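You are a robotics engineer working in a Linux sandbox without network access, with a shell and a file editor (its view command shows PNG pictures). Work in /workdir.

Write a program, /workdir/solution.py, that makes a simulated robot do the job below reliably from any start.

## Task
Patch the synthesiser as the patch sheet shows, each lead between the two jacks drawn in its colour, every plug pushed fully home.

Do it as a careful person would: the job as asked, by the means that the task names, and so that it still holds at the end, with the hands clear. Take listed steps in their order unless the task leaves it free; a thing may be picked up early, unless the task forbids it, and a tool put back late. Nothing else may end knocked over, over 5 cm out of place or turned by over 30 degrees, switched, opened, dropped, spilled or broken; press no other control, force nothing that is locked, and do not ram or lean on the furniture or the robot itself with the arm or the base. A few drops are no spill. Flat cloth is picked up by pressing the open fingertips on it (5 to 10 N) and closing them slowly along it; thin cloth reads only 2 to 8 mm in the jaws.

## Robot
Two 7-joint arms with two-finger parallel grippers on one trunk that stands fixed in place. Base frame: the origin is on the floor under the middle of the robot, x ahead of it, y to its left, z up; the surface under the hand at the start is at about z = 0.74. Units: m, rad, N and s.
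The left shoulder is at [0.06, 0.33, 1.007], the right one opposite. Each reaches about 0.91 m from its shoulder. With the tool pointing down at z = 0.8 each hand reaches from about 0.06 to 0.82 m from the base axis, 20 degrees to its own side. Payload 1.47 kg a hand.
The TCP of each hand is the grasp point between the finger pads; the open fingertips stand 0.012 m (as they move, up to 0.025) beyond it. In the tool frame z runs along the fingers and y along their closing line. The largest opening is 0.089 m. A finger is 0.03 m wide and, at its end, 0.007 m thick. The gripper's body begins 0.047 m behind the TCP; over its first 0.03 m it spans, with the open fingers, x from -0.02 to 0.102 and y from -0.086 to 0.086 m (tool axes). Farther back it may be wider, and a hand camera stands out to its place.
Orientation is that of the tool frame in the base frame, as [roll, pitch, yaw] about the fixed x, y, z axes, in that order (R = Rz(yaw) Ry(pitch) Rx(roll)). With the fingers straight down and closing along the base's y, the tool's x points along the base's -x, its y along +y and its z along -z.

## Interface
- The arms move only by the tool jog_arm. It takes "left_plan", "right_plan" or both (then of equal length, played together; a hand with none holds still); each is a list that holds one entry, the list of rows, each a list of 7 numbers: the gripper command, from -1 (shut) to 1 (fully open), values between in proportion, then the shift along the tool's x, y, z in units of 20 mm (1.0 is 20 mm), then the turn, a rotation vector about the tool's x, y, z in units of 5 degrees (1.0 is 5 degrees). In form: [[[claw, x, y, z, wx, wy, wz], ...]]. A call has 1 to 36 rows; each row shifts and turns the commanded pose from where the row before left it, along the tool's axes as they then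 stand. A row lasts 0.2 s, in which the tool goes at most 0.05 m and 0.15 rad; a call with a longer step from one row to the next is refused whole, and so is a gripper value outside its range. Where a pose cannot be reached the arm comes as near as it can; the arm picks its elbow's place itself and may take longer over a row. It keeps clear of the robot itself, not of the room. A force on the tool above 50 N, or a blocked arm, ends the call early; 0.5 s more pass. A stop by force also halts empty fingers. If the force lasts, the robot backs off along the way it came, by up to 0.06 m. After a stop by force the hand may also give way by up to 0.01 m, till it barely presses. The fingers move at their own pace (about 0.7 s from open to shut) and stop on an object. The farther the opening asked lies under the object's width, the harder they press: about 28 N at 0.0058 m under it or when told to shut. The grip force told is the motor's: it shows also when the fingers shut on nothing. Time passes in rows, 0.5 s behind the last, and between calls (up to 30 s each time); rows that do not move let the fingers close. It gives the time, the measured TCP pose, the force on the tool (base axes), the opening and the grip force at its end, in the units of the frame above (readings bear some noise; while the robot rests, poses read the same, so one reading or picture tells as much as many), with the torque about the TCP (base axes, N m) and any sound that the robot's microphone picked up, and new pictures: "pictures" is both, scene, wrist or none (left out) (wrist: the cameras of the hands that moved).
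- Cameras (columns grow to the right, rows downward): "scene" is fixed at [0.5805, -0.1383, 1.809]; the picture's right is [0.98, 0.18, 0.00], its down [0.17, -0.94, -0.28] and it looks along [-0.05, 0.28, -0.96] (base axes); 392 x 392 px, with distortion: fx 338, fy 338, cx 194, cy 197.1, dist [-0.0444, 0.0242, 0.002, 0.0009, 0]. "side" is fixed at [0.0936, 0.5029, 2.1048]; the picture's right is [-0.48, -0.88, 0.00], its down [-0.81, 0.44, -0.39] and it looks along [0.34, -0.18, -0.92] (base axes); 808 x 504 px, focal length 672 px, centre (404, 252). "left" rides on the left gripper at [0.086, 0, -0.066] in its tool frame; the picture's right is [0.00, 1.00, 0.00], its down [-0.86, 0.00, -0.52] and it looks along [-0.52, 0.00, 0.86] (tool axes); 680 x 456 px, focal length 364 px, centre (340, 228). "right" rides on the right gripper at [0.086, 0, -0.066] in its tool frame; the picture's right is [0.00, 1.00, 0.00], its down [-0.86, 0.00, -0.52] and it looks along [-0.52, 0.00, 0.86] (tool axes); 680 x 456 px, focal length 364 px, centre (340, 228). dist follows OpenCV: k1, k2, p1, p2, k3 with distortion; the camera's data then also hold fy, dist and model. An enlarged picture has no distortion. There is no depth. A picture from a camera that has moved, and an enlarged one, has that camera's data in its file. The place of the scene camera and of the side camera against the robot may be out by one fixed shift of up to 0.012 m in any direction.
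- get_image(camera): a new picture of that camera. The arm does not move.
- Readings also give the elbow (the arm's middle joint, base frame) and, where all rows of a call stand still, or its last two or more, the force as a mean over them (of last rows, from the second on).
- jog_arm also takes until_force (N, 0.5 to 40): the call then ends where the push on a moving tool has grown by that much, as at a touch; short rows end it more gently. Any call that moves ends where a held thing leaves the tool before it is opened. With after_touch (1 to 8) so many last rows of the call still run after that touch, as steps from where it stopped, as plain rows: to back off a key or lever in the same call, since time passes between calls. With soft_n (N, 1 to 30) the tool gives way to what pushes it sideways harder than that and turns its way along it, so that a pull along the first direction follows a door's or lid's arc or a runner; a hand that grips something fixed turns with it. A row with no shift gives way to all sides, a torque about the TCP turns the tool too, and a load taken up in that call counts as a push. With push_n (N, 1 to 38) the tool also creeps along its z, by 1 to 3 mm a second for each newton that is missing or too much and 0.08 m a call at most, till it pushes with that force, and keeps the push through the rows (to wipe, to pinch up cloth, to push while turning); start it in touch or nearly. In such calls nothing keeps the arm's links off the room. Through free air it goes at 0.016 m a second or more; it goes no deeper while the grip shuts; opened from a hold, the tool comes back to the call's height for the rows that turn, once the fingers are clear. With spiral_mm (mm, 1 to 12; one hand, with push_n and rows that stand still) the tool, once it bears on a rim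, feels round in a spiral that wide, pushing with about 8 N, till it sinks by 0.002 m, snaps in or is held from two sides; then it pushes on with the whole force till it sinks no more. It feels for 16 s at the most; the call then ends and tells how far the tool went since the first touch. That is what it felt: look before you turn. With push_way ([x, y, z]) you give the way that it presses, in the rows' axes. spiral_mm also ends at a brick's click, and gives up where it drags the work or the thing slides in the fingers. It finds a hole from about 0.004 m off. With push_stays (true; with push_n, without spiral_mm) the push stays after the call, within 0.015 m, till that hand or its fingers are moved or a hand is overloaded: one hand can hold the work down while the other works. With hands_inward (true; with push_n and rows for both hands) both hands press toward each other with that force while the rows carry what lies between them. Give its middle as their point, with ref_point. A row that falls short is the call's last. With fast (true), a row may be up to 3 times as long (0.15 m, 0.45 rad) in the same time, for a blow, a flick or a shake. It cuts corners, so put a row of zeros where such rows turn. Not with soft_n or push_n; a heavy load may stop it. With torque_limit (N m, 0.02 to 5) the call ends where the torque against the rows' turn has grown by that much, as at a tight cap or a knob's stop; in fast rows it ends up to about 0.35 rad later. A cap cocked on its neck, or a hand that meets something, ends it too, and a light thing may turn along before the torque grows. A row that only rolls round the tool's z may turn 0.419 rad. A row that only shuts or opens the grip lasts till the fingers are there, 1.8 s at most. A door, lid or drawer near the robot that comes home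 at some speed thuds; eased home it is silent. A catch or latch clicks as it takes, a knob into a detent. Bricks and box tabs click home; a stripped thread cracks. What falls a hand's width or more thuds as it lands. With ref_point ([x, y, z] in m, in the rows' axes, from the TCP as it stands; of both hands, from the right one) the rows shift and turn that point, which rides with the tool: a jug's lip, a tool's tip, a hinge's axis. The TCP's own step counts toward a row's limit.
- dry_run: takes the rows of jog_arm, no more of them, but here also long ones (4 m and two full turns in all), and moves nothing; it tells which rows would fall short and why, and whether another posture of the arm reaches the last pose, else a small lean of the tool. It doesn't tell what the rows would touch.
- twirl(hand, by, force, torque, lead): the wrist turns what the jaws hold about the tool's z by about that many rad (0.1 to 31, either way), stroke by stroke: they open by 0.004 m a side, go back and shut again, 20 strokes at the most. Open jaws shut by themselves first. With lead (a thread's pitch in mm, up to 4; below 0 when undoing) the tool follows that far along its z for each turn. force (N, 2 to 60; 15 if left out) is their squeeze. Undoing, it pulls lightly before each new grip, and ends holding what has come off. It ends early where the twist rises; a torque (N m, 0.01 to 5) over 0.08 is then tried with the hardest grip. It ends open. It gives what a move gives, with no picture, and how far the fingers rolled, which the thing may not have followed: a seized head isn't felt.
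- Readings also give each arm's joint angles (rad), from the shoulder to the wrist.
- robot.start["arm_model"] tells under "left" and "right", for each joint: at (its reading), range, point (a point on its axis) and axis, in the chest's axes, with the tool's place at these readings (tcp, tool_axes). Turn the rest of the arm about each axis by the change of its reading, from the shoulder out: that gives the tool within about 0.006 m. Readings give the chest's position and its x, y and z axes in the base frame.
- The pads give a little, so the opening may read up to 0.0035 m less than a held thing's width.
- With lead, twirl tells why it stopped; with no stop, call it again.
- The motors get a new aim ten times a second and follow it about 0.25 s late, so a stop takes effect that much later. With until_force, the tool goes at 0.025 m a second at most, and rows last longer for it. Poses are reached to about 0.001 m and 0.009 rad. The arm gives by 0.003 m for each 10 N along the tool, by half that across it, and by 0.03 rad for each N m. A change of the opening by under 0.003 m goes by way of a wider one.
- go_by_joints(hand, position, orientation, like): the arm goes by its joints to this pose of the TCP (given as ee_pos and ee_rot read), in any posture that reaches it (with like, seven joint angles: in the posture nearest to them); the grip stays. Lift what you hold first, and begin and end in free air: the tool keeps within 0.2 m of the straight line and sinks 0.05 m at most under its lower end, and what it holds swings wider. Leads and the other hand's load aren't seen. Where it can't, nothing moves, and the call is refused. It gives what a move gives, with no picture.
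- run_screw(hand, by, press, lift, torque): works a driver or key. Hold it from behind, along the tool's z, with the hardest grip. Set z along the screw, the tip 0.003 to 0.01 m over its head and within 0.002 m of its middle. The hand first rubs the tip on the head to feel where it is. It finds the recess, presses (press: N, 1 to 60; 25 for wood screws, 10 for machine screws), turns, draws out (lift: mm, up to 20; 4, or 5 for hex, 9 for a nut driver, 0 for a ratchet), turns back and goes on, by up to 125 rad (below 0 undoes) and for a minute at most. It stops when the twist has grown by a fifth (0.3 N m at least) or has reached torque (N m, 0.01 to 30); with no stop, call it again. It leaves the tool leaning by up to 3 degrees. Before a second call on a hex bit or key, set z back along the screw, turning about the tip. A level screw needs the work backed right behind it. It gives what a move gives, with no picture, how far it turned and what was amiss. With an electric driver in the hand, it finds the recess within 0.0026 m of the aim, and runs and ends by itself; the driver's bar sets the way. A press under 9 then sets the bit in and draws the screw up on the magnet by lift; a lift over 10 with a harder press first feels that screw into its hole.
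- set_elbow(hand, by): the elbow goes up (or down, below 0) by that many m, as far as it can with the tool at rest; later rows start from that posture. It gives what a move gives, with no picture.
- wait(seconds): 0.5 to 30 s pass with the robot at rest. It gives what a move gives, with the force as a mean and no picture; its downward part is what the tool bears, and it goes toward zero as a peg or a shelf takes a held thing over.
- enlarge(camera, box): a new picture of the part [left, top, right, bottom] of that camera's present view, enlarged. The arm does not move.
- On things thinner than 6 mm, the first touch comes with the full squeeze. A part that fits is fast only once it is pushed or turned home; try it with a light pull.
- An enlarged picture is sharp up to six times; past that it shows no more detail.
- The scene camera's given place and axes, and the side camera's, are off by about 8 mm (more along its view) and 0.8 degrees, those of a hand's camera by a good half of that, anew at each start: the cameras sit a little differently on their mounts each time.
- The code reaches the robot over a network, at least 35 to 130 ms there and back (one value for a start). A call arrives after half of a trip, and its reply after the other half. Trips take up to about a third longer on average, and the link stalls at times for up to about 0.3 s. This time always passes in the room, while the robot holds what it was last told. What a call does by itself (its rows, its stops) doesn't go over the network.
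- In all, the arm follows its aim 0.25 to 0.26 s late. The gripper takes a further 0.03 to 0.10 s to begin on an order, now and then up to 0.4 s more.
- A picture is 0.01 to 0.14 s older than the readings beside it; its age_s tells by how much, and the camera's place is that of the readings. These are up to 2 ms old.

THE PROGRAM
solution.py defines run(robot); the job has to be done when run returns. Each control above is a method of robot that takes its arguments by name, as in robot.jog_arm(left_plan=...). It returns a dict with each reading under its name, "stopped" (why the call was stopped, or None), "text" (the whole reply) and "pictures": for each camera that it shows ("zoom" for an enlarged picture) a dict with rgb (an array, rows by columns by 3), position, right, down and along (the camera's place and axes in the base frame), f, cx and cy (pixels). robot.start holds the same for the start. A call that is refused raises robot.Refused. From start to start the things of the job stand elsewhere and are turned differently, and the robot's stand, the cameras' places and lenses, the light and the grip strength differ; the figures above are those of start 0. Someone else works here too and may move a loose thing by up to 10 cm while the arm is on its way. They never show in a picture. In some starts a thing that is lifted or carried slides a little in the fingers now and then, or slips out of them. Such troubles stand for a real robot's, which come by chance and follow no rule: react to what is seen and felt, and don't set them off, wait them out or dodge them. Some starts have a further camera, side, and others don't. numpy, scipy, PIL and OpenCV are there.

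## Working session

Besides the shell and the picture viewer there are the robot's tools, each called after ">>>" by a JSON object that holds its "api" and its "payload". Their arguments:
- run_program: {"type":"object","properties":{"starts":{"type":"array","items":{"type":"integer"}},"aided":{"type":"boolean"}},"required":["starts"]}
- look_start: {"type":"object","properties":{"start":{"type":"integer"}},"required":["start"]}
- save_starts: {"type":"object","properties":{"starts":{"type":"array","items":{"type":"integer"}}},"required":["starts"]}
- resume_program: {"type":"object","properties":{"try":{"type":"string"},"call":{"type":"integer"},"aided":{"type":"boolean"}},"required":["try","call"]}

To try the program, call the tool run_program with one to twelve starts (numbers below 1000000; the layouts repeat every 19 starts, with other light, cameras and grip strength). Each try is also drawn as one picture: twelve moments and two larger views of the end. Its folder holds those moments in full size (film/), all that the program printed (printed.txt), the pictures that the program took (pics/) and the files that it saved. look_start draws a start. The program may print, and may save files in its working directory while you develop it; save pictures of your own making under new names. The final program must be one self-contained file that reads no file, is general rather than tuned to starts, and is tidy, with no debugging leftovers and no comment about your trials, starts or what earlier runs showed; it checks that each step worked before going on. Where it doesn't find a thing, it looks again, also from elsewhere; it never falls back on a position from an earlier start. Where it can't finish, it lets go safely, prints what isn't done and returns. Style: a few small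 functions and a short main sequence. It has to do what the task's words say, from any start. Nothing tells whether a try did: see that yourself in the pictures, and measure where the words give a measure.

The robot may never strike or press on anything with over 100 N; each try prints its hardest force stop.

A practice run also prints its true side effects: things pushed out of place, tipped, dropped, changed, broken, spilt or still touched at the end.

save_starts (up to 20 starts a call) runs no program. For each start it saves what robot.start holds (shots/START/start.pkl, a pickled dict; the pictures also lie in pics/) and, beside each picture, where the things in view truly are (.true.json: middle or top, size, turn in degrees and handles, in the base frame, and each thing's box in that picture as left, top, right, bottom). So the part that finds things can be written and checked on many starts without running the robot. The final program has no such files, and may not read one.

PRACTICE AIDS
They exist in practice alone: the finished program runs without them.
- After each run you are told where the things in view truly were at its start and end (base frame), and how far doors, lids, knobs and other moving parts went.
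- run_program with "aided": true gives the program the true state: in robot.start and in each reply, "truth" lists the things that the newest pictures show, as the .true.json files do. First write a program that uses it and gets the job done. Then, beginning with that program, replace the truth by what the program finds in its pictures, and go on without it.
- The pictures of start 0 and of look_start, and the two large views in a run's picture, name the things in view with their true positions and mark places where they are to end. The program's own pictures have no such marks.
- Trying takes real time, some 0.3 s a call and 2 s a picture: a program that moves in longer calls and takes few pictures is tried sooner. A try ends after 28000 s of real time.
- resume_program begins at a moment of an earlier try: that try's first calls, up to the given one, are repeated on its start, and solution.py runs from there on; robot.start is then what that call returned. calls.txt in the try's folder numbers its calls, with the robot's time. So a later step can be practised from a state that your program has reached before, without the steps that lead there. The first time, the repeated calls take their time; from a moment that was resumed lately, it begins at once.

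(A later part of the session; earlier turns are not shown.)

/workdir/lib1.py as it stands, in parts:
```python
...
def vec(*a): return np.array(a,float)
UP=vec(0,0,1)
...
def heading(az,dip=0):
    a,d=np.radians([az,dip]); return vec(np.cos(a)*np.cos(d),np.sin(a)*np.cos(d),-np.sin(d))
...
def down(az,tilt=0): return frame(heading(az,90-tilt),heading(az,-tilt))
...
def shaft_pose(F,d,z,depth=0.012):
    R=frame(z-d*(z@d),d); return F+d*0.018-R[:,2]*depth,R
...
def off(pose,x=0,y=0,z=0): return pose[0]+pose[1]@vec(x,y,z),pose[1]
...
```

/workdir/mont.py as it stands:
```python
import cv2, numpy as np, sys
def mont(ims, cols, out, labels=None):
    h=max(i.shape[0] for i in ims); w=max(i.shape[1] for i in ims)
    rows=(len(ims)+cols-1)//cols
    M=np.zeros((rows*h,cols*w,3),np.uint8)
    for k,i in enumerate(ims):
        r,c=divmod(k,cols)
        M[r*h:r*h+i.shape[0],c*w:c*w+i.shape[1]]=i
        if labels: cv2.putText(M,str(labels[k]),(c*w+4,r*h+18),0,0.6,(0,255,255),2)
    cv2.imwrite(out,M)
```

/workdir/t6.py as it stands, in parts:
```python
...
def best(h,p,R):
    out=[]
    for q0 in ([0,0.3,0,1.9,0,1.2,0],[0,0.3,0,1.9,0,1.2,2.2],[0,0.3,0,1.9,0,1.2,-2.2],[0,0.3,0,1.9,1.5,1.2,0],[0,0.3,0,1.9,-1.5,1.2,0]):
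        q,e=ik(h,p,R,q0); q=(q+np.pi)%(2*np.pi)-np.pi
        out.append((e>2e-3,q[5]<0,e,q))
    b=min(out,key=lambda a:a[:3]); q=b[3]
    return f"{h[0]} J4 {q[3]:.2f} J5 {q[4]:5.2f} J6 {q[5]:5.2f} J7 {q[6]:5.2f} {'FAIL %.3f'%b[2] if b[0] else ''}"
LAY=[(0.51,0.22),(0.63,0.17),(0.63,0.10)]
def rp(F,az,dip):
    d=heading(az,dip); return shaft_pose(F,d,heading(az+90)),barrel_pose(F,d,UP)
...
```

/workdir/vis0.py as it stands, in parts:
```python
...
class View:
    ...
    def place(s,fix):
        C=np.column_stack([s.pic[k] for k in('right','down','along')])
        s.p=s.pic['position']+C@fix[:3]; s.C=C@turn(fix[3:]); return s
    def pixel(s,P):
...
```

```bash
cd /workdir
cat > t9.py <<'E'
from t6 import *
for name,o,az,dip in (('take1',(0.10,-0.27,1.10),0,20),('hang',(0.13,-0.27,1.27),0,0),('hang',(0.13,-0.27,1.24),0,-15),('take2 left',(-0.11,-0.02,0.91),225,55),('take2 right',(-0.11,-0.22,0.91),225,55),('take2 right',(-0.11,-0.22,0.91),225,35)):
    print(name,az,dip)
    for S in LAY:
        r,l=rp(vec(S[0]+o[0],S[1]+o[1],o[2]),az,dip); print('  ',S,best('right',*r) if name!='hang' else '','|',best('left',*l))
print('catch')
for S in LAY: print('  ',S,best('right',*shaft_pose(vec(S[0]+.05,S[1]-.27-.1,.98),-UP,heading(90))))
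print('handover')
for S in LAY:
    F=vec(S[0]+.04,S[1]-.27,1.15); print('  ',S,best('right',*off(shaft_pose(F,UP,heading(90)),z=-.08)),best('left',*shaft_pose(F-UP*.04,UP,heading(-90))),best('left',*shaft_pose(F+vec(0,.1,.1),UP,heading(-90))),best('left',*shaft_pose(F+vec(0,.45,.1),UP,heading(-90))))
print('picks')
for S in LAY:
    print('  ',S,best('right',vec(S[0]+.085,S[1]-.24,1.05),down(175)),best('right',vec(S[0]+.085,S[1]-.47,.774),down(165)),best('left',vec(S[0]+.18,S[1]+.25,.774),down(-90)),best('left',vec(S[0]+.18,S[1]+.25,.95),down(-90)))
E
python3 t9.py
```

```text
take1 0 20
   (0.51, 0.22) r J4 1.69 J5  1.59 J6  1.53 J7 -0.21  | l J4 1.91 J5 -1.53 J6  0.75 J7  1.85 
   (0.63, 0.17) r J4 0.95 J5  1.55 J6  1.61 J7  0.05  | l J4 1.37 J5 -1.41 J6  0.68 J7  1.65 
   (0.63, 0.1) r J4 0.87 J5  1.52 J6  1.72 J7  0.08  | l J4 1.05 J5 -1.30 J6  0.79 J7  1.53 
hang 0 0
   (0.51, 0.22)  | l J4 1.82 J5  0.46 J6  0.06 J7  0.59 
   (0.63, 0.17)  | l J4 1.08 J5 -1.64 J6  0.69 J7  1.68 
   (0.63, 0.1)  | l J4 0.54 J5 -1.50 J6  0.81 J7  1.42 
hang 0 -15
   (0.51, 0.22)  | l J4 1.86 J5 -2.20 J6  1.07 J7  2.27 
   (0.63, 0.17)  | l J4 1.25 J5 -2.17 J6  0.89 J7  2.17 
   (0.63, 0.1)  | l J4 0.88 J5 -2.04 J6  0.89 J7  1.98 
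take2 left 225 55
   (0.51, 0.22) r J4 0.57 J5 -1.23 J6  2.10 J7 -1.70 FAIL 0.066 | l J4 2.14 J5  0.44 J6  1.44 J7 -2.47 
   (0.63, 0.17) r J4 0.36 J5 -1.39 J6  1.97 J7 -1.82 FAIL 0.002 | l J4 1.61 J5  0.46 J6  1.53 J7 -2.36 
   (0.63, 0.1) r J4 1.22 J5 -1.34 J6  1.88 J7 -1.44  | l J4 1.56 J5  0.52 J6  1.49 J7 -2.26 
take2 right 225 55
   (0.51, 0.22) r J4 1.81 J5 -1.14 J6  1.90 J7 -1.15  | l J4 1.97 J5  0.60 J6  1.27 J7 -2.15 
   (0.63, 0.17) r J4 1.83 J5 -1.37 J6  1.75 J7 -1.19  | l J4 1.33 J5  0.57 J6  1.45 J7 -2.06 
   (0.63, 0.1) r J4 2.07 J5 -1.42 J6  1.69 J7 -1.10  | l J4 1.10 J5  0.58 J6  1.46 J7 -1.94 
take2 right 225 35
   (0.51, 0.22) r J4 1.83 J5 -1.14 J6  1.90 J7 -1.50  | l J4 1.88 J5  0.83 J6  1.50 J7 -2.35 
   (0.63, 0.17) r J4 1.85 J5 -1.36 J6  1.75 J7 -1.54  | l J4 1.18 J5  0.82 J6  1.67 J7 -2.17 
   (0.63, 0.1) r J4 2.09 J5 -1.42 J6  1.69 J7 -1.45  | l J4 0.97 J5  0.86 J6  1.65 J7 -2.05 
catch
   (0.51, 0.22) r J4 1.97 J5  1.44 J6  1.68 J7  0.67 
   (0.63, 0.17) r J4 1.37 J5  1.43 J6  1.75 J7  0.90 
   (0.63, 0.1) r J4 1.24 J5  1.38 J6  1.85 J7  0.94 
handover
   (0.51, 0.22) r J4 1.93 J5  1.51 J6  1.69 J7 -2.05  l J4 1.92 J5  1.72 J6  1.33 J7 -2.14  l J4 1.78 J5  1.58 J6  1.52 J7 -1.82  l J4 1.22 J5  1.48 J6  2.24 J7 -1.72 
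   (0.63, 0.17) r J4 1.34 J5  1.51 J6  1.76 J7 -1.90  l J4 1.29 J5  1.67 J6  1.27 J7 -1.96  l J4 1.16 J5  1.58 J6  1.43 J7 -1.68  l J4 0.36 J5  1.70 J6  2.04 J7 -1.36 FAIL 0.009
   (0.63, 0.1) r J4 1.22 J5  1.48 J6  1.88 J7 -1.87  l J4 1.12 J5  1.68 J6  1.16 J7 -1.91  l J4 1.06 J5  1.58 J6  1.31 J7 -1.65  l J4 0.88 J5  1.57 J6  1.95 J7 -1.58 
picks
   (0.51, 0.22) r J4 1.05 J5 -0.01 J6  1.54 J7 -2.53  r J4 1.95 J5 -0.03 J6  0.68 J7 -2.71  l J4 1.40 J5  0.03 J6  0.92 J7 -1.81  l J4 1.18 J5  0.02 J6  1.31 J7 -1.80 
   (0.63, 0.17) r J4 0.14 J5 -0.00 J6  1.83 J7 -2.68 FAIL 0.129 r J4 1.33 J5 -0.03 J6  0.95 J7 -2.82  l J4 0.17 J5 -0.00 J6  1.43 J7 -1.69 FAIL 0.098 l J4 0.17 J5 -0.00 J6  1.65 J7 -1.69 FAIL 0.174
   (0.63, 0.1) r J4 0.65 J5 -0.00 J6  1.64 J7 -2.77 FAIL 0.071 r J4 1.33 J5 -0.02 J6  0.95 J7 -2.93  l J4 0.16 J5 -0.00 J6  1.43 J7 -1.60 FAIL 0.081 l J4 0.12 J5  0.00 J6  1.65 J7 -1.60 FAIL 0.149
```

```bash
cd /workdir && mkdir -p src && cat > src/a_geo.py <<'E'
"""Patch the synthesiser as its patch sheet shows.

The plugs lie flat and must go in upright, so each one changes hands: the right
hand holds it across its metal shaft while the left takes the barrel from behind.
A plug is given by its face (the middle of the barrel's front) and its way (the
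direction of its tip). Angles given by name are in degrees.
"""
from collections import namedtuple

import cv2
import numpy as np
from scipy.optimize import least_squares
from scipy.spatial.transform import Rotation

UP = np.array([0.0, 0.0, 1.0])
SHOULDER = {"left": np.array([0.06, 0.33, 1.007]), "right": np.array([0.06, -0.33, 1.007])}
CAMERA = np.array([0.086, 0.0, -0.066])
DESK, TRAY, PANEL = 0.74, 0.748, 0.791
SHAFT, BARREL, RADIUS = 0.030, 0.031, 0.0065
GRID = np.array([[(row - 1) * 0.038, (2.5 - column) * 0.05, 0] for column in range(6) for row in range(3)])
TONES = {"white": (1, 1, 0.97), "pink": (1, 0.62, 0.78), "red": (1, 0.23, 0.19), "orange": (1, 0.5, 0.18),
         "yellow": (1, 0.82, 0.17), "green": (0.35, 1, 0.47), "blue": (0.3, 0.53, 1), "purple": (0.76, 0.47, 1)}

Plug = namedtuple("Plug", "face way")


class Mishap(Exception):
    """A step did not go as meant."""


# Geometry

class Pose(namedtuple("Pose", "place axes")):
    def moved(self, x=0.0, y=0.0, z=0.0):
        """The pose shifted along its own axes."""
        return Pose(self.place + self.axes @ (x, y, z), self.axes)

    def raised(self, height):
        return Pose(self.place + UP * height, self.axes)


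def unit(v):
    return v / np.maximum(np.linalg.norm(v, axis=-1, keepdims=True), 1e-9)


def turn(vector):
    return Rotation.from_rotvec(vector).as_matrix()


def turn_between(a, b):
    """The rotation vector of the shortest turn from direction a to direction b."""
    axis = np.cross(a, b)
    return unit(axis) * np.arctan2(np.linalg.norm(axis), a @ b)


def heading(azimuth, dip=0.0):
    a, d = np.radians([azimuth, dip])
    return np.array([np.cos(a) * np.cos(d), np.sin(a) * np.cos(d), -np.sin(d)])


def azimuth_of(v):
    return np.degrees(np.arctan2(v[1], v[0]))


def frame(z, x):
    """Axes with this z, and with x as near to the given one as can be."""
    z = unit(z)
    x = unit(x - z * (x @ z))
    return np.column_stack([x, np.cross(z, x), z])


def down(azimuth, tilt=0.0):
    """Fingers down, the camera on the side of azimuth; tilt swings the fingers to that side."""
    return frame(heading(azimuth, 90 - tilt), heading(azimuth, -tilt))


def across_plug(plug, fingers, along, depth):
    """The pose that pinches a plug crosswise, the camera on the side of its tip."""
    axes = frame(fingers - plug.way * (fingers @ plug.way), plug.way)
    return Pose(plug.face, axes).moved(x=along, z=-depth)


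def looking_at(target, axes, distance, angle=22):
    """The pose whose camera sees target clear of the fingers."""
    sight = np.array([-np.sin(np.radians(angle)), 0, np.cos(np.radians(angle))])
    return Pose(target - axes @ (CAMERA + distance * sight), axes)

E
cat > src/b_vis.py <<'E'

# Seeing

class View:
    """A hand camera's picture, corrected for the camera's mounting and colour cast."""

    def __init__(self, picture, mounting=np.zeros(6), cast=np.ones(3)):
        self.picture = picture
        self.rgb = (picture["rgb"] / cast).astype(np.float32)
        self.mount(mounting)

    def mount(self, mounting):
        axes = np.column_stack([self.picture[name] for name in ("right", "down", "along")])
        self.place, self.axes = self.picture["position"] + axes @ mounting[:3], axes @ turn(mounting[3:])
        return self

    def pixels(self, points):
        local = (points - self.place) @ self.axes
        centre = self.picture["cx"], self.picture["cy"]
        return local[..., :2] / np.maximum(local[..., 2:], 1e-3) * self.picture["f"] + centre

    def sample(self, points, image=None):
        """The picture's values at a two-dimensional array of points in space."""
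        pixels = self.pixels(points).astype(np.float32)
        return cv2.remap(self.rgb if image is None else image, pixels, None, cv2.INTER_LINEAR)

    def likeness(self, colour):
        """How much each pixel looks like a lead of this colour, from 0 to 1."""
        light = self.rgb.max(axis=2)
        tone = (self.rgb + 1) / (light[..., None] + 1)
        match = np.exp(-np.sum((tone - TONES[colour]) ** 2, axis=2) / 0.06)
        return (match * np.minimum(light / (220 if colour == "white" else 50), 1)).astype(np.float32)


def patch(pose, half_x, half_y, pitch):
    """A raster of points in the x-y plane of a pose."""
    nx, ny = int(half_x / pitch), int(half_y / pitch)
    i, j = np.mgrid[-nx:nx + 1, -ny:ny + 1]
    return pose.place + (i[..., None] * pose.axes[:, 0] + j[..., None] * pose.axes[:, 1]) * pitch


def ring_mean(image, inner, outer):
    """Each pixel's mean over the ring between two radii, in pixels."""
    radius = np.hypot(*np.mgrid[-int(outer) - 1:int(outer) + 2, -int(outer) - 1:int(outer) + 2])
    kernel = np.clip(radius - inner + 0.5, 0, 1) * np.clip(outer - radius + 0.5, 0, 1)
    return cv2.filter2D(image, -1, (kernel / kernel.sum()).astype(np.float32))


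def nut_marks(rgb):
    """Bright rings round dark holes, in a raster of one pixel to the millimetre."""
    grey = np.log(rgb.mean(axis=2) + 15)
    hole, rim, panel = (ring_mean(grey, *radii) for radii in ((-1, 2.6), (4.4, 6), (7.8, 9)))
    return np.clip(np.minimum(rim - hole, 1.5 * (rim - panel) + 0.1), 0, 0.5)


def dot_marks(rgb):
    """Inked discs on paper, in a raster of one pixel to the millimetre."""
    ink = np.log(rgb.min(axis=2) + 15)
    lightest_within = cv2.dilate(ink, cv2.getStructuringElement(cv2.MORPH_ELLIPSE, (9, 9)))
    return np.clip(ring_mean(ink, 11, 13) - lightest_within, 0, 0.3) * (rgb.max(axis=2) > 0)


def grid_points(pose):
    return pose.place + GRID @ pose.axes.T


def find_grid(view, guess, reach, swing, marks):
    """Slide, turn and scale the jack grid in its plane; return its mean mark, pose and points."""
    points = patch(guess, reach + 0.09, reach + 0.17, 0.001)
    marked = cv2.GaussianBlur(cv2.dilate(marks(view.sample(points)), np.ones((3, 3))), (0, 0), 1.5)
    size, best = 2 * int(reach / 0.001) + 1, (-1,)
    corner = (np.array(marked.shape) - size) // 2
    for angle in np.radians(np.arange(-swing, swing + 1, 1.0)):
        for scale in np.arange(0.92, 1.09, 0.02):
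            steps = np.round(GRID @ turn(UP * angle).T * scale / 0.001).astype(int)[:, :2] + corner
            total = sum(marked[i:i + size, j:j + size] for i, j in steps) / len(GRID)
            if total.max() > best[0]:
                found = points[tuple((steps + np.unravel_index(total.argmax(), total.shape)).T)]
                best = total.max(), Pose(found.mean(axis=0), guess.axes @ turn(UP * angle)), found
    return best


def find_nut(view, near, reach):
    """The middle of the empty jack within reach of a point, or None."""
    points = patch(Pose(near, np.eye(3)), reach + 0.01, reach + 0.01, 0.00025)
    rgb = view.sample(points)
    grey = np.log(rgb.mean(axis=2) + 15)
    hole, rim, panel = (ring_mean(grey, *radii) for radii in ((-1, 13.6), (16.8, 24.8), (29.6, 36)))
    mark = (np.minimum(rim - hole, 0.15 + rim - panel) + 2 * rim - hole - panel)[40:-40, 40:-40]
    i, j = np.unravel_index(mark.argmax(), mark.shape)
    if mark[i, j] > 0.4 and 0 < min(i, j) and max(i, j) < len(mark) - 1 and rgb[i + 10:i + 70, j + 10:j + 70].any(axis=2).all():
        return points[i + 40, j + 40]
    return None


def calibrate(views, panel):
    """Fit the panel's pose and both cameras' mountings to the jacks seen in (hand, view) pairs."""
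    def unpack(x):
        return Pose(x[:3], turn(UP * x[3])), {"left": x[4:10], "right": x[10:]}

    def misfit(x):
        pose, mounting = unpack(x)
        errors = [view.mount(mounting[hand]).pixels(grid_points(pose)[list(nuts)]) - list(nuts.values())
                  for hand, view, nuts in seen if nuts]
        return np.concatenate([np.concatenate(errors).ravel(), x[4:] / np.tile([0.008] * 3 + [0.016] * 3, 2)])

    x = np.r_[panel.place, np.radians(azimuth_of(panel.axes[:, 0])), np.zeros(12)]
    for first in (True, False):
        panel, mounting = unpack(x)
        seen = []
        for hand, view in views:
            view.mount(mounting[hand])
            guesses = find_grid(view, panel, 0.03, 3, nut_marks)[2] if first else grid_points(panel)
            nuts = [find_nut(view, guess, 0.004) for guess in guesses]
            seen.append((hand, view, {k: view.pixels(nut) for k, nut in enumerate(nuts) if nut is not None}))
        if sum(len(nuts) >= 8 for _, _, nuts in seen) < len(views) - 1:
            raise Mishap("too few jacks were seen to calibrate the cameras")
        x = least_squares(misfit, x, loss="soft_l1", f_scale=0.5, x_scale=0.01).x
    return unpack(x)


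def colour_cast(view, panel):
    """The tint that a camera gives to the neutral panel."""
    mean = view.sample(patch(panel, 0.038, 0.125, 0.001)).mean(axis=(0, 1))
    return mean / mean.mean()


def read_sheet(view, panel):
    """The two jacks (as indices of GRID) of each colour on the sheet behind the panel, or None."""
    guess = Pose(panel.place + (0.185, 0, 0.04), frame(heading(180, -15), UP))
    _, sheet, dots = find_grid(view, guess, 0.11, 6, dot_marks)
    jacks = {}
    for k, dot in enumerate(dots):
        around = view.sample(patch(Pose(dot, sheet.axes), 0.015, 0.015, 0.001))
        paper = np.percentile(around, 85, axis=(0, 1))
        ink = np.median(around[10:-10, 10:-10], axis=(0, 1)) / np.maximum(paper, 1)
        colour = min(TONES, key=lambda name: np.linalg.norm(ink / max(ink.max(), 0.01) - TONES[name]))
        if colour != "white" or ink.max() > 0.8:
            jacks.setdefault(colour, []).append(k)
    return jacks if jacks and all(len(pair) == 2 for pair in jacks.values()) else None


def plug_scores(view, likeness, faces, ways, gap):
    """How well the outline of each supposed plug fits the picture, up to 1."""
    sight = unit(faces - ways * BARREL / 2 - view.place)
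    side = unit(np.cross(ways, sight))
    ahead = np.cross(sight, side)
    bulge = ahead * np.abs(np.sum(ways * sight, axis=1, keepdims=True))

    def at(rows):
        return view.sample(faces[:, None] + np.array(rows) @ np.stack([ways, side, bulge, ahead], axis=1), likeness)

    def edge(rows, outward):
        step = np.tanh((at(np.subtract(rows, outward)) - at(np.add(rows, outward))) / 0.4)
        return step.mean(axis=1)

    left, right = (edge([(-along, sign * RADIUS, 0, 0) for along in np.linspace(0.002, 0.029, 7)], (0, sign * gap, 0, 0))
                   for sign in (1, -1))
    front = edge([(0, across, 0.0047, 0) for across in (-0.0045, 0.0045)], (0, 0, 0, gap))
    rear = edge([(-BARREL, across, -0.0038, 0) for across in (-0.0053, 0.0053)], (0, 0, 0, -gap))
    tail = at([(-0.037, 0, -RADIUS, 0), (-0.043, 0, -RADIUS, 0)]) - at([(0.008, 0, RADIUS, 0), (0.018, 0, RADIUS, 0)])
    return 0.2 * (left + right + np.minimum(left, right) + front) + 0.08 * rear + 0.12 * np.tanh(tail / 0.4).mean(axis=1)


def find_plug(views, colour, guess, spread, apart_from=None):
    """The plug of a colour that fits the views best, or None.

    It is sought with its face near guess.place and its way near guess's x axis;
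    spread bounds the shifts along x, y and z and the turns towards y and z.
    """
    def plugs(x):
        yaw, pitch = np.radians(x[:, 3:]).T
        local = np.column_stack([np.cos(yaw) * np.cos(pitch), np.sin(yaw) * np.cos(pitch), np.sin(pitch)])
        return guess.place + x[:, :3] @ guess.axes.T, local @ guess.axes.T

    images = [view.likeness(colour) for view in views]
    random, spread = np.random.default_rng(0), np.array(spread, float)
    x = random.uniform(-spread, spread, (30000, 5))
    scatter = np.minimum(spread / 2, (0.005, 0.004, 0.005, 12, 12))
    for gap in np.geomspace(0.003, 0.0009, 14):
        faces, ways = plugs(x)
        score = np.mean([plug_scores(view, image, faces, ways, gap) for view, image in zip(views, images)], axis=0)
        if apart_from is not None:
            offset = faces - ways * BARREL / 2 - apart_from.face + apart_from.way * BARREL / 2
            score[np.linalg.norm(np.cross(offset, apart_from.way), axis=1) + np.abs(offset @ apart_from.way) / 4 < 0.011] = -1
        order = np.argsort(-score)[:150]
        kept = x[order]
        young = np.repeat(kept, 15, axis=0)
        young += random.normal(0, 0.4, (len(young), 1)) * (random.permutation(young) - young) * (gap < 0.002)
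        x = np.vstack([kept, np.clip(young + random.normal(size=young.shape) * scatter, -spread, spread)])
        scatter = scatter * 0.76
    find_plug.score = score[order[0]]
    return Plug(faces[order[0]], ways[order[0]]) if score[order[0]] > 0.4 else None

E
cat src/a_geo.py src/b_vis.py > P.py
cat > u.py <<'E'
import pickle,cv2,numpy as np,glob,time
from mont import mont
np.set_printoptions(precision=4,suppress=True,linewidth=200)
_L={}
def log(run):
    if run not in _L: _L[run]=pickle.load(open(f'runs/{run}/log.pkl','rb'))
    return _L[run]
def load(run,i):
    L=log(run); k=[c for c in L[i]['pics'] if c!='scene'][-1]
    p=dict(L[i]['pics'][k]); p['rgb']=cv2.imread(f'runs/{run}/m_{i:03d}_{k}.png')[...,::-1].copy(); return p
def tplugs(tr): return np.array([t['centre'] for t in tr if 'plug' in t['name']])
def draw(im,v,pl,col=(0,255,0)):
    s=np.cross(pl.way,pl.face-v.place); s/=np.linalg.norm(s)
    q=v.pixels(np.array([pl.face+s*.0065,pl.face-pl.way*.031+s*.0065,pl.face-pl.way*.031-s*.0065,pl.face-s*.0065,pl.face,pl.face+pl.way*.03,pl.face]))
    cv2.polylines(im,[np.round(q*8).astype(np.int32)],True,col,1,cv2.LINE_AA,3)
E
cat > t10.py <<'E'
from P import *
from u import *
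out={}
for s in (0,1,3,5,8,11,15,16):
    run=f'005_start{s}'; t=time.time()
    v=View(load(run,1)); sc,panel,_=find_grid(v,Pose(np.array([.57,.16,PANEL]),np.eye(3)),0.14,14,nut_marks); t1=time.time()-t
    if s==5: print(s,sc,panel.place); continue
    views=[('left',View(load(run,i))) for i in (5,7,9)]+[('right',View(load(run,i))) for i in (16,18,20)]
    panel,mt=calibrate(views,panel); cast={h:colour_cast(v,panel) for h,v in views[::3]}
    print(s,'%.2f %.1fs %.1fs'%(sc,t1,time.time()-t),panel.place,(np.r_[mt['left'],mt['right']]*1000).round(1))
    out[s]=(tuple(panel),mt,cast)
pickle.dump(out,open('cal5.pkl','wb'))
E
python3 t10.py
```

```text
0 0.47 0.8s 3.8s [0.5195 0.2137 0.7907] [-6.8  3.4  4.3 -3.9  3.6  2.6  0.   1.1  2.2  0.1  2.1 12.6]
1 0.47 0.5s 3.6s [0.515  0.1484 0.7898] [ 0.7  1.7 12.6 -0.4  2.2 -7.3  0.  -2.7 -0.4  2.6  8.3 -8.9]
3 0.45 0.4s 3.7s [0.6233 0.1411 0.7898] [ 3.2 -5.1  1.1  4.3  8.8 14.2 -1.2  2.7  3.2  2.  -5.3 -1.8]
5 0.45363304 [0.526 0.146 0.791]
8 0.44 0.5s 4.2s [0.5162 0.2056 0.7899] [  1.1   4.6   1.4  -5.1  11.2 -20.7  -2.1  -1.   -3.6  -1.7   2.6  -6.5]
11 0.45 0.5s 3.9s [0.6082 0.1449 0.7889] [  0.5   2.    7.4   1.6   4.    8.2  -0.9   2.5   1.4   3.5 -10.8  12.8]
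15 0.44 0.5s 4.1s [0.5147 0.0951 0.7907] [ 1.2  5.7 -1.3 -1.4  8.1  3.   0.6  0.4 13.9 -0.9  2.8 -3. ]
16 0.46 0.6s 4.2s [0.624  0.0989 0.7885] [-1.8  4.6  3.4  1.7  3.4  6.6 -5.   0.9 -4.  -3.7 -1.9 -6. ]
```

```bash
cd /workdir && cat > t11.py <<'E'
from P import *
from u import *
cal=pickle.load(open('cal5.pkl','rb')); ims=[]
for s,(panel,mt,cast) in cal.items():
    run=f'005_start{s}'; S=panel[0]
    for i,h,c,cols in ((22,'right',S+(.11,-.35,0),'pink white green red'),(11,'left',S+(.05,.26,0),'yellow orange purple blue')):
        v=View(load(run,i),mt[h],cast[h]); T=tplugs(log(run)[i]['truth']); im=np.ascontiguousarray(v.picture['rgb'][...,::-1]); txt=[]
        g=Pose(np.r_[c[:2],TRAY+RADIUS],np.eye(3)); t=time.time()
        for col in TONES:
            first=None
            for n in range(2):
                p=find_plug([v],col,g,(.18,.2,0,180,0),first); sc=find_plug.score
                if p is None: txt.append('%s-%.2f'%(col[:2],sc)); break
                first=p; draw(im,v,p); e=T-(p.face-.005*p.way); e=e[np.linalg.norm(e,axis=1).argmin()]*1000
                txt.append('%s %.2f az%d'%(col[:2],sc,azimuth_of(p.way)%360)+(' (%.1f,%.1f,%.1f)'%tuple(e) if np.linalg.norm(e)<20 else ''))
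        print(s,h[0],'%.1fs'%(time.time()-t),'; '.join(txt)); ims.append(im[30:330,100:560])
mont(ims[:8],4,'v/a.png')
E
python3 t11.py
```

```text
0 r 10.0s wh 0.50 az182 (-3.5,0.9,-0.5); wh 0.52 az178 (-2.6,-1.0,-0.5); pi 0.57 az180; pi 0.47 az182; re 0.55 az178 (-2.6,-2.8,-0.5); re 0.44 az181 (-2.5,0.1,-0.5); or 0.58 az180 (-1.6,-0.1,-0.5); or 0.45 az179 (-1.7,-2.3,-0.5); ye-0.17; gr 0.76 az180; gr 0.70 az180; bl-0.00; pu-0.14
0 l 9.7s wh-0.38; pi-0.25; re 0.44 az270; re 0.42 az270; or 0.95 az270; or 0.94 az270; ye 0.94 az270 (0.6,-0.4,-0.5); ye 0.93 az270 (0.5,-0.5,-0.5); gr-0.00; bl 0.98 az271 (-0.0,1.1,-0.5); bl 0.97 az270 (0.2,0.1,-0.5); pu 0.97 az269 (0.4,0.4,-0.5); pu 0.97 az270 (0.3,0.4,-0.5)
1 r 8.6s wh 0.72 az180 (-3.6,0.9,-0.5); wh 0.69 az180 (-2.9,-0.0,-0.5); pi 0.84 az180; pi 0.82 az180; re 0.50 az181 (-2.2,1.2,-0.5); re 0.51 az181 (-2.2,0.5,-0.5); or 0.55 az180 (-1.7,0.0,-0.5); or 0.46 az180 (-1.5,0.7,-0.5); ye-0.21; gr 0.78 az180; gr 0.74 az180; bl-0.00; pu-0.17
1 l 10.0s wh 0.41 az90 (6.0,9.2,-0.5); wh 0.47 az103; pi-0.29; re-0.36; or 0.90 az271; or 0.88 az270; ye 0.91 az271 (0.5,-0.3,-0.5); ye 0.91 az272 (0.3,-0.4,-0.5); gr-0.00; bl 0.97 az271 (1.2,-1.4,-0.5); bl 0.96 az271 (1.0,-1.9,-0.5); pu 0.97 az271 (0.9,-1.1,-0.5); pu 0.96 az270 (0.8,-0.4,-0.5)
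3 r 9.0s wh 0.73 az180 (-0.7,0.0,-0.5); wh 0.69 az181 (-2.9,0.9,-0.5); pi 0.94 az179; pi 0.89 az178; re 0.61 az180 (-0.3,0.4,-0.5); re 0.42 az176 (-2.4,-1.0,-0.5); or 0.68 az179 (0.1,0.2,-0.5); or-0.37; ye-0.35; gr 0.87 az179; gr 0.83 az180; bl-0.00; pu-0.21
3 l 10.2s wh 0.57 az0; wh 0.47 az280; pi-0.23; re-0.31; or 0.88 az269; or 0.86 az269; ye 0.81 az269 (-1.4,-0.3,-0.5); ye 0.76 az268 (-1.5,-1.3,-0.5); gr-0.00; bl 0.94 az270 (-0.6,1.4,-0.5); bl 0.92 az269 (-0.6,1.3,-0.5); pu 0.95 az270 (-0.8,0.8,-0.5); pu 0.95 az269 (-0.5,0.6,-0.5)
8 r 8.6s wh 0.68 az0; wh 0.62 az181 (-0.3,0.8,-0.5); pi 0.81 az180; pi 0.74 az180; re 0.41 az181 (-3.6,-1.8,-0.5); re 0.43 az180 (-2.7,0.7,-0.5); or 0.43 az181 (-3.9,-1.8,-0.5); or-0.36; ye-0.25; gr-0.40; bl-0.00; pu-0.16
8 l 10.9s wh 0.46 az92 (4.8,11.3,-0.5); wh-0.33; pi-0.26; re 0.42 az270; re 0.42 az269; or 0.93 az270; or 0.93 az271; ye 0.93 az270 (-0.6,0.7,-0.5); ye 0.91 az271 (-0.7,1.0,-0.5); gr-0.00; bl 0.96 az271 (0.4,-1.0,-0.5); bl 0.96 az271 (0.6,-1.2,-0.5); pu 0.96 az270 (0.5,-0.5,-0.5); pu 0.96 az270 (0.1,-0.2,-0.5)
11 r 7.6s wh 0.64 az179 (-3.8,1.2,-0.5); wh 0.64 az180 (-4.4,1.1,-0.5); pi 0.86 az179; pi 0.80 az180; re-0.38; or-0.30; ye-0.37; gr 0.69 az179; gr 0.60 az180; bl-0.00; pu-0.20
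11 l 9.3s wh 0.48 az2; wh-0.35; pi-0.36; re 0.45 az270; re 0.42 az269; or 0.94 az269; or 0.93 az269; ye 0.94 az268 (-1.2,-0.1,-0.5); ye 0.92 az268 (-0.8,0.1,-0.5); gr-0.00; bl 0.96 az270 (0.1,1.3,-0.5); bl 0.96 az270 (-0.3,1.1,-0.5); pu 0.97 az269 (-0.1,0.9,-0.5); pu 0.96 az269 (-0.4,0.8,-0.5)
15 r 8.0s wh 0.64 az181 (0.5,-0.0,-0.5); wh 0.65 az0 (-19.6,-0.5,-0.5); pi 0.94 az180; pi 0.93 az180; re 0.44 az180 (-3.1,-2.7,-0.5); re-0.37; or-0.32; ye-0.23; gr 0.63 az179; gr 0.51 az180; bl-0.00; pu-0.20
15 l 11.2s wh 0.43 az189; wh 0.41 az87 (-4.6,8.8,-0.5); pi-0.27; re 0.45 az265; re 0.40 az265; or 0.94 az265; or 0.91 az266; ye 0.93 az265 (0.5,0.5,-0.5); ye 0.92 az266 (0.4,0.2,-0.5); gr-0.00; bl 0.96 az267 (0.5,-0.5,-0.5); bl 0.95 az266 (-0.4,-0.2,-0.5); pu 0.96 az266 (0.7,0.3,-0.5); pu 0.95 az265 (0.7,0.3,-0.5)
16 r 9.6s wh 0.66 az177 (-2.6,0.3,-0.5); wh 0.63 az176 (-2.6,-0.6,-0.5); pi 0.88 az180; pi 0.87 az180; re 0.47 az176 (-3.3,-3.1,-0.5); re 0.45 az180 (-1.6,-0.4,-0.5); or 0.41 az177 (-3.0,-3.0,-0.5); or 0.56 az180 (-1.6,-0.4,-0.5); ye-0.18; gr 0.80 az179; gr 0.74 az180; bl-0.00; pu-0.17
16 l 9.8s wh 0.47 az279; wh 0.45 az88 (-4.4,11.7,-0.5); pi-0.27; re-0.37; or 0.90 az271; or 0.90 az271; ye 0.92 az271 (-0.9,0.5,-0.5); ye 0.91 az271 (-0.5,0.5,-0.5); gr-0.00; bl 0.95 az272 (1.0,1.2,-0.5); bl 0.94 az272 (0.7,1.0,-0.5); pu 0.96 az271 (0.2,1.1,-0.5); pu 0.96 az271 (0.5,1.1,-0.5)
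```

```bash
cd /workdir && python3 - <<'E'
s=open('src/b_vis.py').read()
a=s.index('    def likeness'); b=s.index('def patch')
s=s[:a].rstrip()+'\n\n\n'+s[b:]
s=s.replace('''    def sample(self, points, image=None):
        """The picture's values at a two-dimensional array of points in space."""
        pixels = self.pixels(points).astype(np.float32)
        return cv2.remap(self.rgb if image is None else image, pixels, None, cv2.INTER_LINEAR)''','''    def sample(self, points):
        """The picture's colours at a two-dimensional array of points in space; black outside it."""
        return cv2.remap(self.rgb, self.pixels(points).astype(np.float32), None, cv2.INTER_LINEAR)''')
a=s.index('def plug_scores'); b=s.index('def find_plug')
s=s[:a]+'''def plug_scores(view, colour, faces, ways, gap):
    """How well each supposed plug fits the picture in colour and outline, up to 1."""
    sight = unit(faces - ways * BARREL / 2 - view.place)
    side = unit(np.cross(ways, sight))
    ahead = np.cross(sight, side)
    away = np.sum(ways * sight, axis=1, keepdims=True)
    basis = np.stack([ways, side, ahead * np.abs(away), ahead], axis=1)

    def colours(rows):
        """Rows give steps along the plug, across it, round the bulge of its ends, and ahead in the picture."""
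        return view.sample(faces[:, None] + np.array(rows) @ basis)

    def unlike(rows):
        change = (colours(rows) - core) / (light + 10)
        grey = change.mean(axis=2, keepdims=True)
        return np.linalg.norm(change - grey * (0.2 if colour == "white" else 0.7), axis=2)

    def edge(rows, outward):
        return unlike(np.add(rows, outward)) - unlike(np.subtract(rows, outward))

    core = colours([(-along, across, 0, 0) for along in (0.008, 0.016, 0.024) for across in (-0.003, 0.003)])
    core = core.mean(axis=1, keepdims=True)
    light = core.max(axis=2, keepdims=True)
    match = np.exp(-(np.sum((core / (light + 1) - TONES[colour]) ** 2, axis=2) / 0.06) ** 2) * np.minimum(light[:, 0] / 45, 1)
    left, right = (edge([(-along, sign * RADIUS, 0, 0) for along in np.linspace(0.002, 0.029, 7)], (0, sign * gap, 0, 0))
                   for sign in (1, -1))
    front, rim = (edge([(0, across, bulge, 0) for across in (-0.0045, 0.0045)], (0, 0, 0, gap)) for bulge in (0.0047, -0.0047))
    rear = edge([(-BARREL, across, -0.0038, 0) for across in (-0.0053, 0.0053)], (0, 0, 0, -gap))
    tail = unlike([(0.006, 0, RADIUS, 0), (0.013, 0, RADIUS, 0)]) - unlike([(-0.035, 0, -RADIUS, 0), (-0.041, 0, -RADIUS, 0)])
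    left, right, front, rear, tail = (np.tanh(part / 0.3).mean(axis=1)
                                      for part in (left, right, front + 0.6 * rim * (away < 0), rear, tail))
    return match[:, 0] * (0.18 * (left + right + np.minimum(left, right) + front) + 0.1 * rear + 0.18 * tail)


'''+s[b:]
s=s.replace("    images = [view.likeness(colour) for view in views]\n","").replace("plug_scores(view, image, faces, ways, gap) for view, image in zip(views, images)]","plug_scores(view, colour, faces, ways, gap) for view in views]")
open('src/b_vis.py','w').write(s)
E
cat src/a_geo.py src/b_vis.py > P.py; sed -i 's/for col in TONES:/for col in cols.split()+(["white","red"] if h=="left" else ["orange"]):/' t11.py; python3 t11.py
```

```text
0 r 11.5s pi 0.47 az179; pi 0.46 az180; wh 0.73 az183 (-0.4,0.9,-0.5); wh 0.73 az183; gr 0.46 az181; gr 0.42 az182; re 0.46 az180 (-1.1,-0.2,-0.5); re-0.35; or-0.32
0 l 13.3s ye 0.82 az269 (1.1,0.0,-0.5); ye 0.81 az269 (1.2,0.3,-0.5); or 0.82 az270; or 0.81 az270; pu 0.62 az270 (0.3,0.5,-0.5); pu 0.62 az270 (0.3,0.4,-0.5); bl 0.73 az270 (-0.1,1.1,-0.5); bl 0.72 az270 (0.0,0.2,-0.5); wh 0.66 az284; wh 0.67 az93; re-0.17
1 r 12.0s pi 0.47 az180; pi 0.46 az180; wh 0.95 az180 (0.7,1.1,-0.5); wh 0.94 az180 (1.1,0.1,-0.5); gr 0.58 az180; gr 0.57 az179; re 0.63 az180 (0.1,0.6,-0.5); re 0.61 az180 (0.3,-0.5,-0.5); or 0.41 az180 (0.3,-0.1,-0.5); or-0.39
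1 l 13.5s ye 0.84 az270 (1.1,0.9,-0.5); ye 0.83 az271 (1.1,0.4,-0.5); or 0.83 az270; or 0.82 az271; pu 0.62 az270 (0.9,-0.3,-0.5); pu 0.59 az270 (1.0,-1.2,-0.5); bl 0.75 az271 (0.9,-1.3,-0.5); bl 0.73 az271 (0.6,-1.5,-0.5); wh 0.62 az106; wh 0.58 az287; re-0.07
3 r 12.8s pi 0.59 az179; pi 0.57 az180; wh 0.95 az180 (0.0,0.1,-0.5); wh 0.94 az180 (0.3,1.0,-0.5); gr 0.65 az179; gr 0.62 az179; re 0.68 az179 (1.5,0.0,-0.5); re 0.63 az179 (2.0,1.2,-0.5); or 0.46 az264; or-0.39
3 l 13.7s ye 0.73 az269 (-0.5,0.4,-0.5); ye 0.69 az269 (-0.5,-0.7,-0.5); or 0.76 az269; or 0.76 az269; pu 0.57 az270 (-0.5,0.6,-0.5); pu 0.57 az270 (-0.6,0.6,-0.5); bl 0.70 az269 (-0.7,1.6,-0.5); bl 0.68 az270 (-0.7,2.0,-0.5); wh 0.59 az273; wh 0.67 az0; re-0.03
8 r 11.0s pi 0.58 az180; pi 0.57 az180; wh 0.90 az177 (-0.0,-0.4,-0.5); wh 0.87 az177 (0.3,-0.5,-0.5); gr 0.52 az180; gr 0.52 az180; re 0.52 az178 (-1.6,-2.1,-0.5); re 0.55 az180 (-0.2,0.2,-0.5); or-0.36
8 l 12.0s ye 0.80 az270 (0.2,1.6,-0.5); ye 0.78 az270 (0.3,2.2,-0.5); or 0.79 az270; or 0.78 az270; pu 0.63 az270 (0.4,-0.1,-0.5); pu 0.63 az270 (0.4,0.0,-0.5); bl 0.75 az270 (0.5,-1.0,-0.5); bl 0.74 az271 (0.3,-0.5,-0.5); wh 0.54 az283; wh 0.56 az273; re-0.20
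11 r 10.6s pi 0.60 az180; pi 0.58 az178; wh 0.90 az177 (-0.1,0.1,-0.5); wh 0.89 az180 (-0.3,1.4,-0.5); gr 0.48 az179; gr 0.42 az179; re 0.41 az175 (0.7,-2.4,-0.5); re 0.40 az179 (1.7,0.4,-0.5); or-0.35
11 l 12.7s ye 0.83 az269 (-0.7,-0.1,-0.5); ye 0.83 az269 (-0.4,0.1,-0.5); or 0.81 az269; or 0.81 az269; pu 0.63 az269 (-0.4,0.9,-0.5); pu 0.61 az269 (-0.2,0.9,-0.5); bl 0.74 az269 (-0.0,1.7,-0.5); bl 0.72 az270 (-0.4,1.2,-0.5); wh 0.78 az94; wh 0.59 az266; re-0.15
15 r 10.6s pi 0.58 az179; pi 0.58 az181; wh 0.93 az181 (0.7,0.0,-0.5); wh 0.66 az90; gr 0.60 az179; gr 0.55 az180; re 0.48 az178 (-2.0,-2.3,-0.5); re 0.51 az180 (0.4,-0.2,-0.5); or-0.34
15 l 12.9s ye 0.78 az266 (1.3,1.4,-0.5); ye 0.77 az265 (1.5,1.2,-0.5); or 0.76 az266; or 0.76 az266; pu 0.57 az266 (0.8,0.4,-0.5); pu 0.56 az266 (0.6,0.2,-0.5); bl 0.70 az266 (-0.7,-0.2,-0.5); bl 0.68 az266 (0.3,-0.5,-0.5); wh 0.66 az184; wh 0.53 az356; re-0.15
16 r 10.6s pi 0.54 az180; pi 0.52 az179; wh 0.83 az177 (0.4,-1.0,-0.5); wh 0.78 az181; gr 0.50 az180; gr 0.49 az179; re 0.48 az178 (1.2,-0.6,-0.5); re-0.35; or-0.34
16 l 13.4s ye 0.82 az271 (0.1,1.5,-0.5); ye 0.82 az271 (-0.1,1.5,-0.5); or 0.80 az271; or 0.79 az271; pu 0.62 az271 (0.4,1.1,-0.5); pu 0.61 az271 (0.6,1.2,-0.5); bl 0.74 az271 (0.8,1.3,-0.5); bl 0.73 az271 (0.6,1.4,-0.5); wh 0.64 az277; wh 0.66 az97; re-0.12
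```

View /workdir/v/a.png

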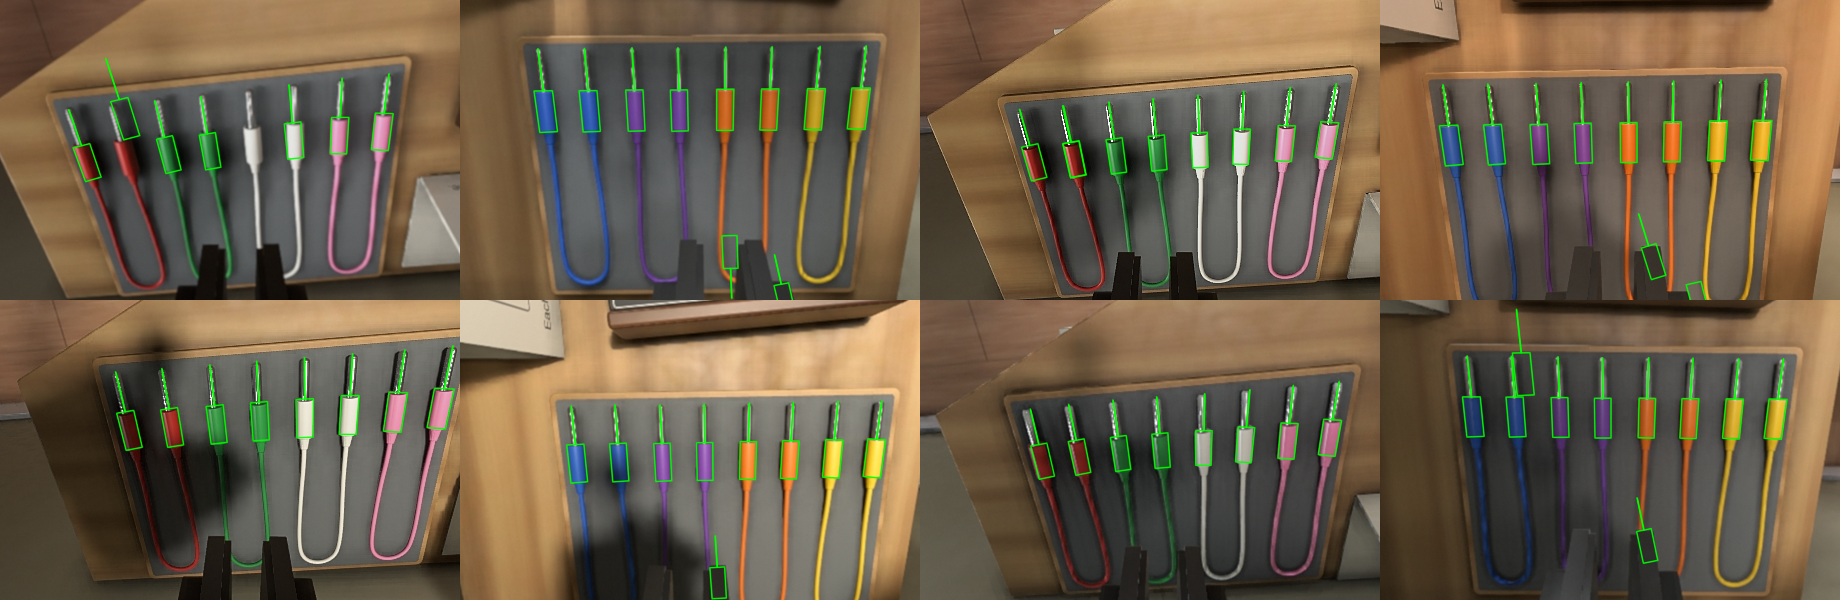

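```bash
cd /workdir && python3 - <<'E'
s=open('src/b_vis.py').read()
a=s.index('def plug_scores'); b=s.index('def find_plug')
s=s[:a]+'''def colour_match(rgb, colour):
    """How surely these colours are those of a lead of that colour, from 0 to 1."""
    light = rgb.max(axis=-1)
    tone = rgb / (light[..., None] + 1)
    own = np.linalg.norm(tone - TONES[colour], axis=-1)
    rival = np.min([np.linalg.norm(tone - other, axis=-1) for other in [*TONES.values(), WOOD] if other != TONES[colour]], axis=0)
    lit = np.clip((light - 30) / 110 if colour == "white" else light / 40, 0, 1)
    return np.clip(0.6 + (rival - own) / 0.15, 0, 1) * np.clip(2 - own / 0.22, 0, 1) * lit


def plug_scores(view, colour, faces, ways, gap):
    """How well each supposed plug fits the picture in colour and outline, up to 1."""
    sight = unit(faces - ways * BARREL / 2 - view.place)
    side = unit(np.cross(ways, sight))
    ahead = np.cross(sight, side)
    away = np.sum(ways * sight, axis=1, keepdims=True)
    basis = np.stack([ways, side, ahead * np.abs(away), ahead], axis=1)
    gap = max(gap, 1.8 * np.linalg.norm(faces[0] - view.place) / view.picture["f"])

    def colours(rows):
        """Rows give steps along the plug, across it, round the bulge of its ends, and ahead in the picture."""
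        return view.sample(faces[:, None] + np.array(rows) @ basis)

    def unlike(rows):
        rgb = colours(rows) / strength
        shade = np.sum(rgb * core / strength, axis=2, keepdims=True)
        tint = np.linalg.norm(rgb - shade * core / strength, axis=2)
        return 2 * tint + np.abs(shade[..., 0] - 1) * (1 if colour == "white" else 0.5)

    def edge(rows, outward):
        return unlike(np.add(rows, outward)) - unlike(np.subtract(rows, outward))

    core = colours([(-along, across, 0, 0) for along in (0.008, 0.016, 0.024) for across in (-0.003, 0.003)])
    match = colour_match(core, colour).mean(axis=1)
    core = core.mean(axis=1, keepdims=True)
    strength = np.linalg.norm(core, axis=2, keepdims=True) + 1
    left, right = (edge([(-along, sign * RADIUS, 0, 0) for along in np.linspace(0.002, 0.029, 7)], (0, sign * gap, 0, 0))
                   for sign in (1, -1))
    front, rim = (edge([(0, across, bulge, 0) for across in (-0.0045, 0.0045)], (0, 0, 0, gap)) for bulge in (0.0047, -0.0047))
    rear = edge([(-BARREL, across, -0.0038, 0) for across in (-0.0053, 0.0053)], (0, 0, 0, -gap))
    tail = unlike([(0.006, 0, RADIUS, 0), (0.013, 0, RADIUS, 0)]) - unlike([(-0.035, 0, -RADIUS, 0), (-0.041, 0, -RADIUS, 0)])
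    left, right, front, rear, tail = (np.tanh(part / 0.35).mean(axis=1)
                                      for part in (left, right, front + 0.6 * rim * (away < 0), rear, tail))
    return match * (0.18 * (left + right + np.minimum(left, right) + front) + 0.1 * rear + 0.18 * tail)


'''+s[b:]
s=s.replace('''    x = random.uniform(-spread, spread, (30000, 5))
''','''    x = random.uniform(-spread, spread, (30000, 5))
''')
open('src/b_vis.py','w').write(s)
s=open('src/a_geo.py').read()
s=s.replace('\nPlug = named','WOOD = (1, 0.72, 0.42)\n\nPlug = named')
open('src/a_geo.py','w').write(s)
E
cat src/a_geo.py src/b_vis.py > P.py; python3 t11.py | sed 's/,-0.5)/)/g'
```

```text
0 r 15.9s pi 0.55 az183; pi 0.51 az183; wh 0.72 az183 (-0.9,1.1); wh 0.70 az177 (0.7,-0.9); gr 0.62 az178; gr 0.61 az181; re 0.79 az177 (0.8,-4.2); re 0.65 az179 (-1.5,-2.6); or 0.49 az0; or-0.26
0 l 16.7s ye 0.91 az269 (0.9,0.1); ye 0.90 az269 (0.8,-0.1); or 0.94 az270; or 0.94 az269; pu 0.87 az270 (0.3,0.5); pu 0.86 az270 (0.3,0.5); bl 0.94 az271 (-0.0,0.3); bl 0.94 az271 (0.0,1.2); wh 0.50 az265; wh 0.47 az280; re-0.00
1 r 15.0s pi 0.59 az180; pi 0.54 az180; wh 0.84 az180 (0.2,1.2); wh 0.82 az180 (0.7,0.2); gr 0.74 az180; gr 0.67 az180; re 0.76 az180 (-0.0,-2.4); re 0.71 az180 (-0.3,-1.7); or-0.36
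1 l 16.6s ye 0.91 az270 (0.7,1.0); ye 0.90 az270 (0.7,0.7); or 0.96 az270; or 0.95 az271; pu 0.88 az270 (0.8,-0.0); pu 0.88 az271 (0.9,-0.6); bl 0.96 az271 (0.8,-1.4); bl 0.95 az271 (1.1,-1.2); wh 0.60 az273; wh 0.50 az174; re-0.05
3 r 14.1s pi 0.73 az180; pi 0.70 az180; wh 0.89 az180 (-0.1,0.0); wh 0.87 az181 (0.0,1.0); gr 0.89 az180; gr 0.85 az179; re 0.79 az179 (2.3,0.2); re 0.77 az180 (1.1,-1.1); or 0.47 az181; or-0.38
3 l 17.0s ye 0.70 az269 (0.4,0.7); ye 0.57 az269 (0.3,-0.5); or 0.93 az268; or 0.86 az268; pu 0.86 az270 (-0.6,1.0); pu 0.86 az270 (-0.8,1.0); bl 0.94 az270 (-0.6,1.9); bl 0.92 az270 (-0.7,2.3); wh 0.71 az271; wh 0.58 az273; re-0.01
8 r 13.8s pi 0.71 az180; pi 0.69 az180; wh 0.83 az177 (0.6,-0.4); wh 0.81 az177 (0.6,-0.5); gr 0.73 az181; gr 0.63 az181; re 0.85 az183 (-0.7,-1.6); re 0.81 az181 (-1.0,-1.5); or-0.33
8 l 17.6s ye 0.87 az270 (-0.3,1.4); ye 0.86 az270 (-0.5,1.7); or 0.92 az270; or 0.92 az271; pu 0.85 az271 (0.3,-0.1); pu 0.85 az271 (0.2,0.3); bl 0.92 az270 (0.5,-0.4); bl 0.90 az271 (0.6,-0.9); wh 0.48 az2; wh 0.48 az343; re-0.00
11 r 15.7s pi 0.72 az181; pi 0.68 az180; wh 0.83 az176 (-0.2,0.0); wh 0.82 az180 (-0.4,1.6); gr 0.65 az180; gr 0.54 az181; re 0.79 az181 (0.8,-1.5); re 0.77 az180 (1.0,-1.4); or 0.43 az272; or-0.32
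11 l 17.7s ye 0.90 az268 (-0.9,0.1); ye 0.90 az269 (-1.2,0.0); or 0.95 az269; or 0.95 az269; pu 0.88 az269 (-0.4,1.0); pu 0.87 az270 (-0.3,1.3); bl 0.95 az270 (-0.3,1.5); bl 0.95 az269 (0.4,1.8); wh 0.60 az0; wh 0.41 az172; re-0.02
15 r 14.4s pi 0.73 az180; pi 0.72 az180; wh 0.87 az179 (0.4,-0.8); wh 0.88 az182 (0.4,-0.1); gr 0.76 az181; gr 0.71 az180; re 0.82 az181 (0.5,-2.0); re 0.78 az181 (-0.4,-1.9); or-0.31
15 l 17.3s ye 0.88 az265 (0.6,1.0); ye 0.87 az265 (0.7,0.8); or 0.94 az266; or 0.93 az266; pu 0.86 az266 (0.7,0.7); pu 0.85 az266 (0.7,0.7); bl 0.94 az265 (-0.3,0.3); bl 0.92 az266 (0.6,0.2); wh 0.56 az4; wh 0.46 az273; re-0.02
16 r 15.1s pi 0.64 az181; pi 0.60 az178; wh 0.82 az176 (0.4,-1.0); wh 0.73 az93; gr 0.74 az180; gr 0.58 az182; re 0.77 az176 (-0.1,-4.5); re 0.56 az179 (-0.0,-3.1); or-0.40
16 l 17.8s ye 0.91 az270 (-0.2,1.5); ye 0.89 az270 (-0.4,1.5); or 0.96 az271; or 0.95 az271; pu 0.87 az271 (0.4,1.4); pu 0.86 az271 (0.4,1.6); bl 0.95 az271 (1.1,1.7); bl 0.95 az271 (0.7,1.6); wh 0.61 az268; wh 0.52 az176; re-0.00
```

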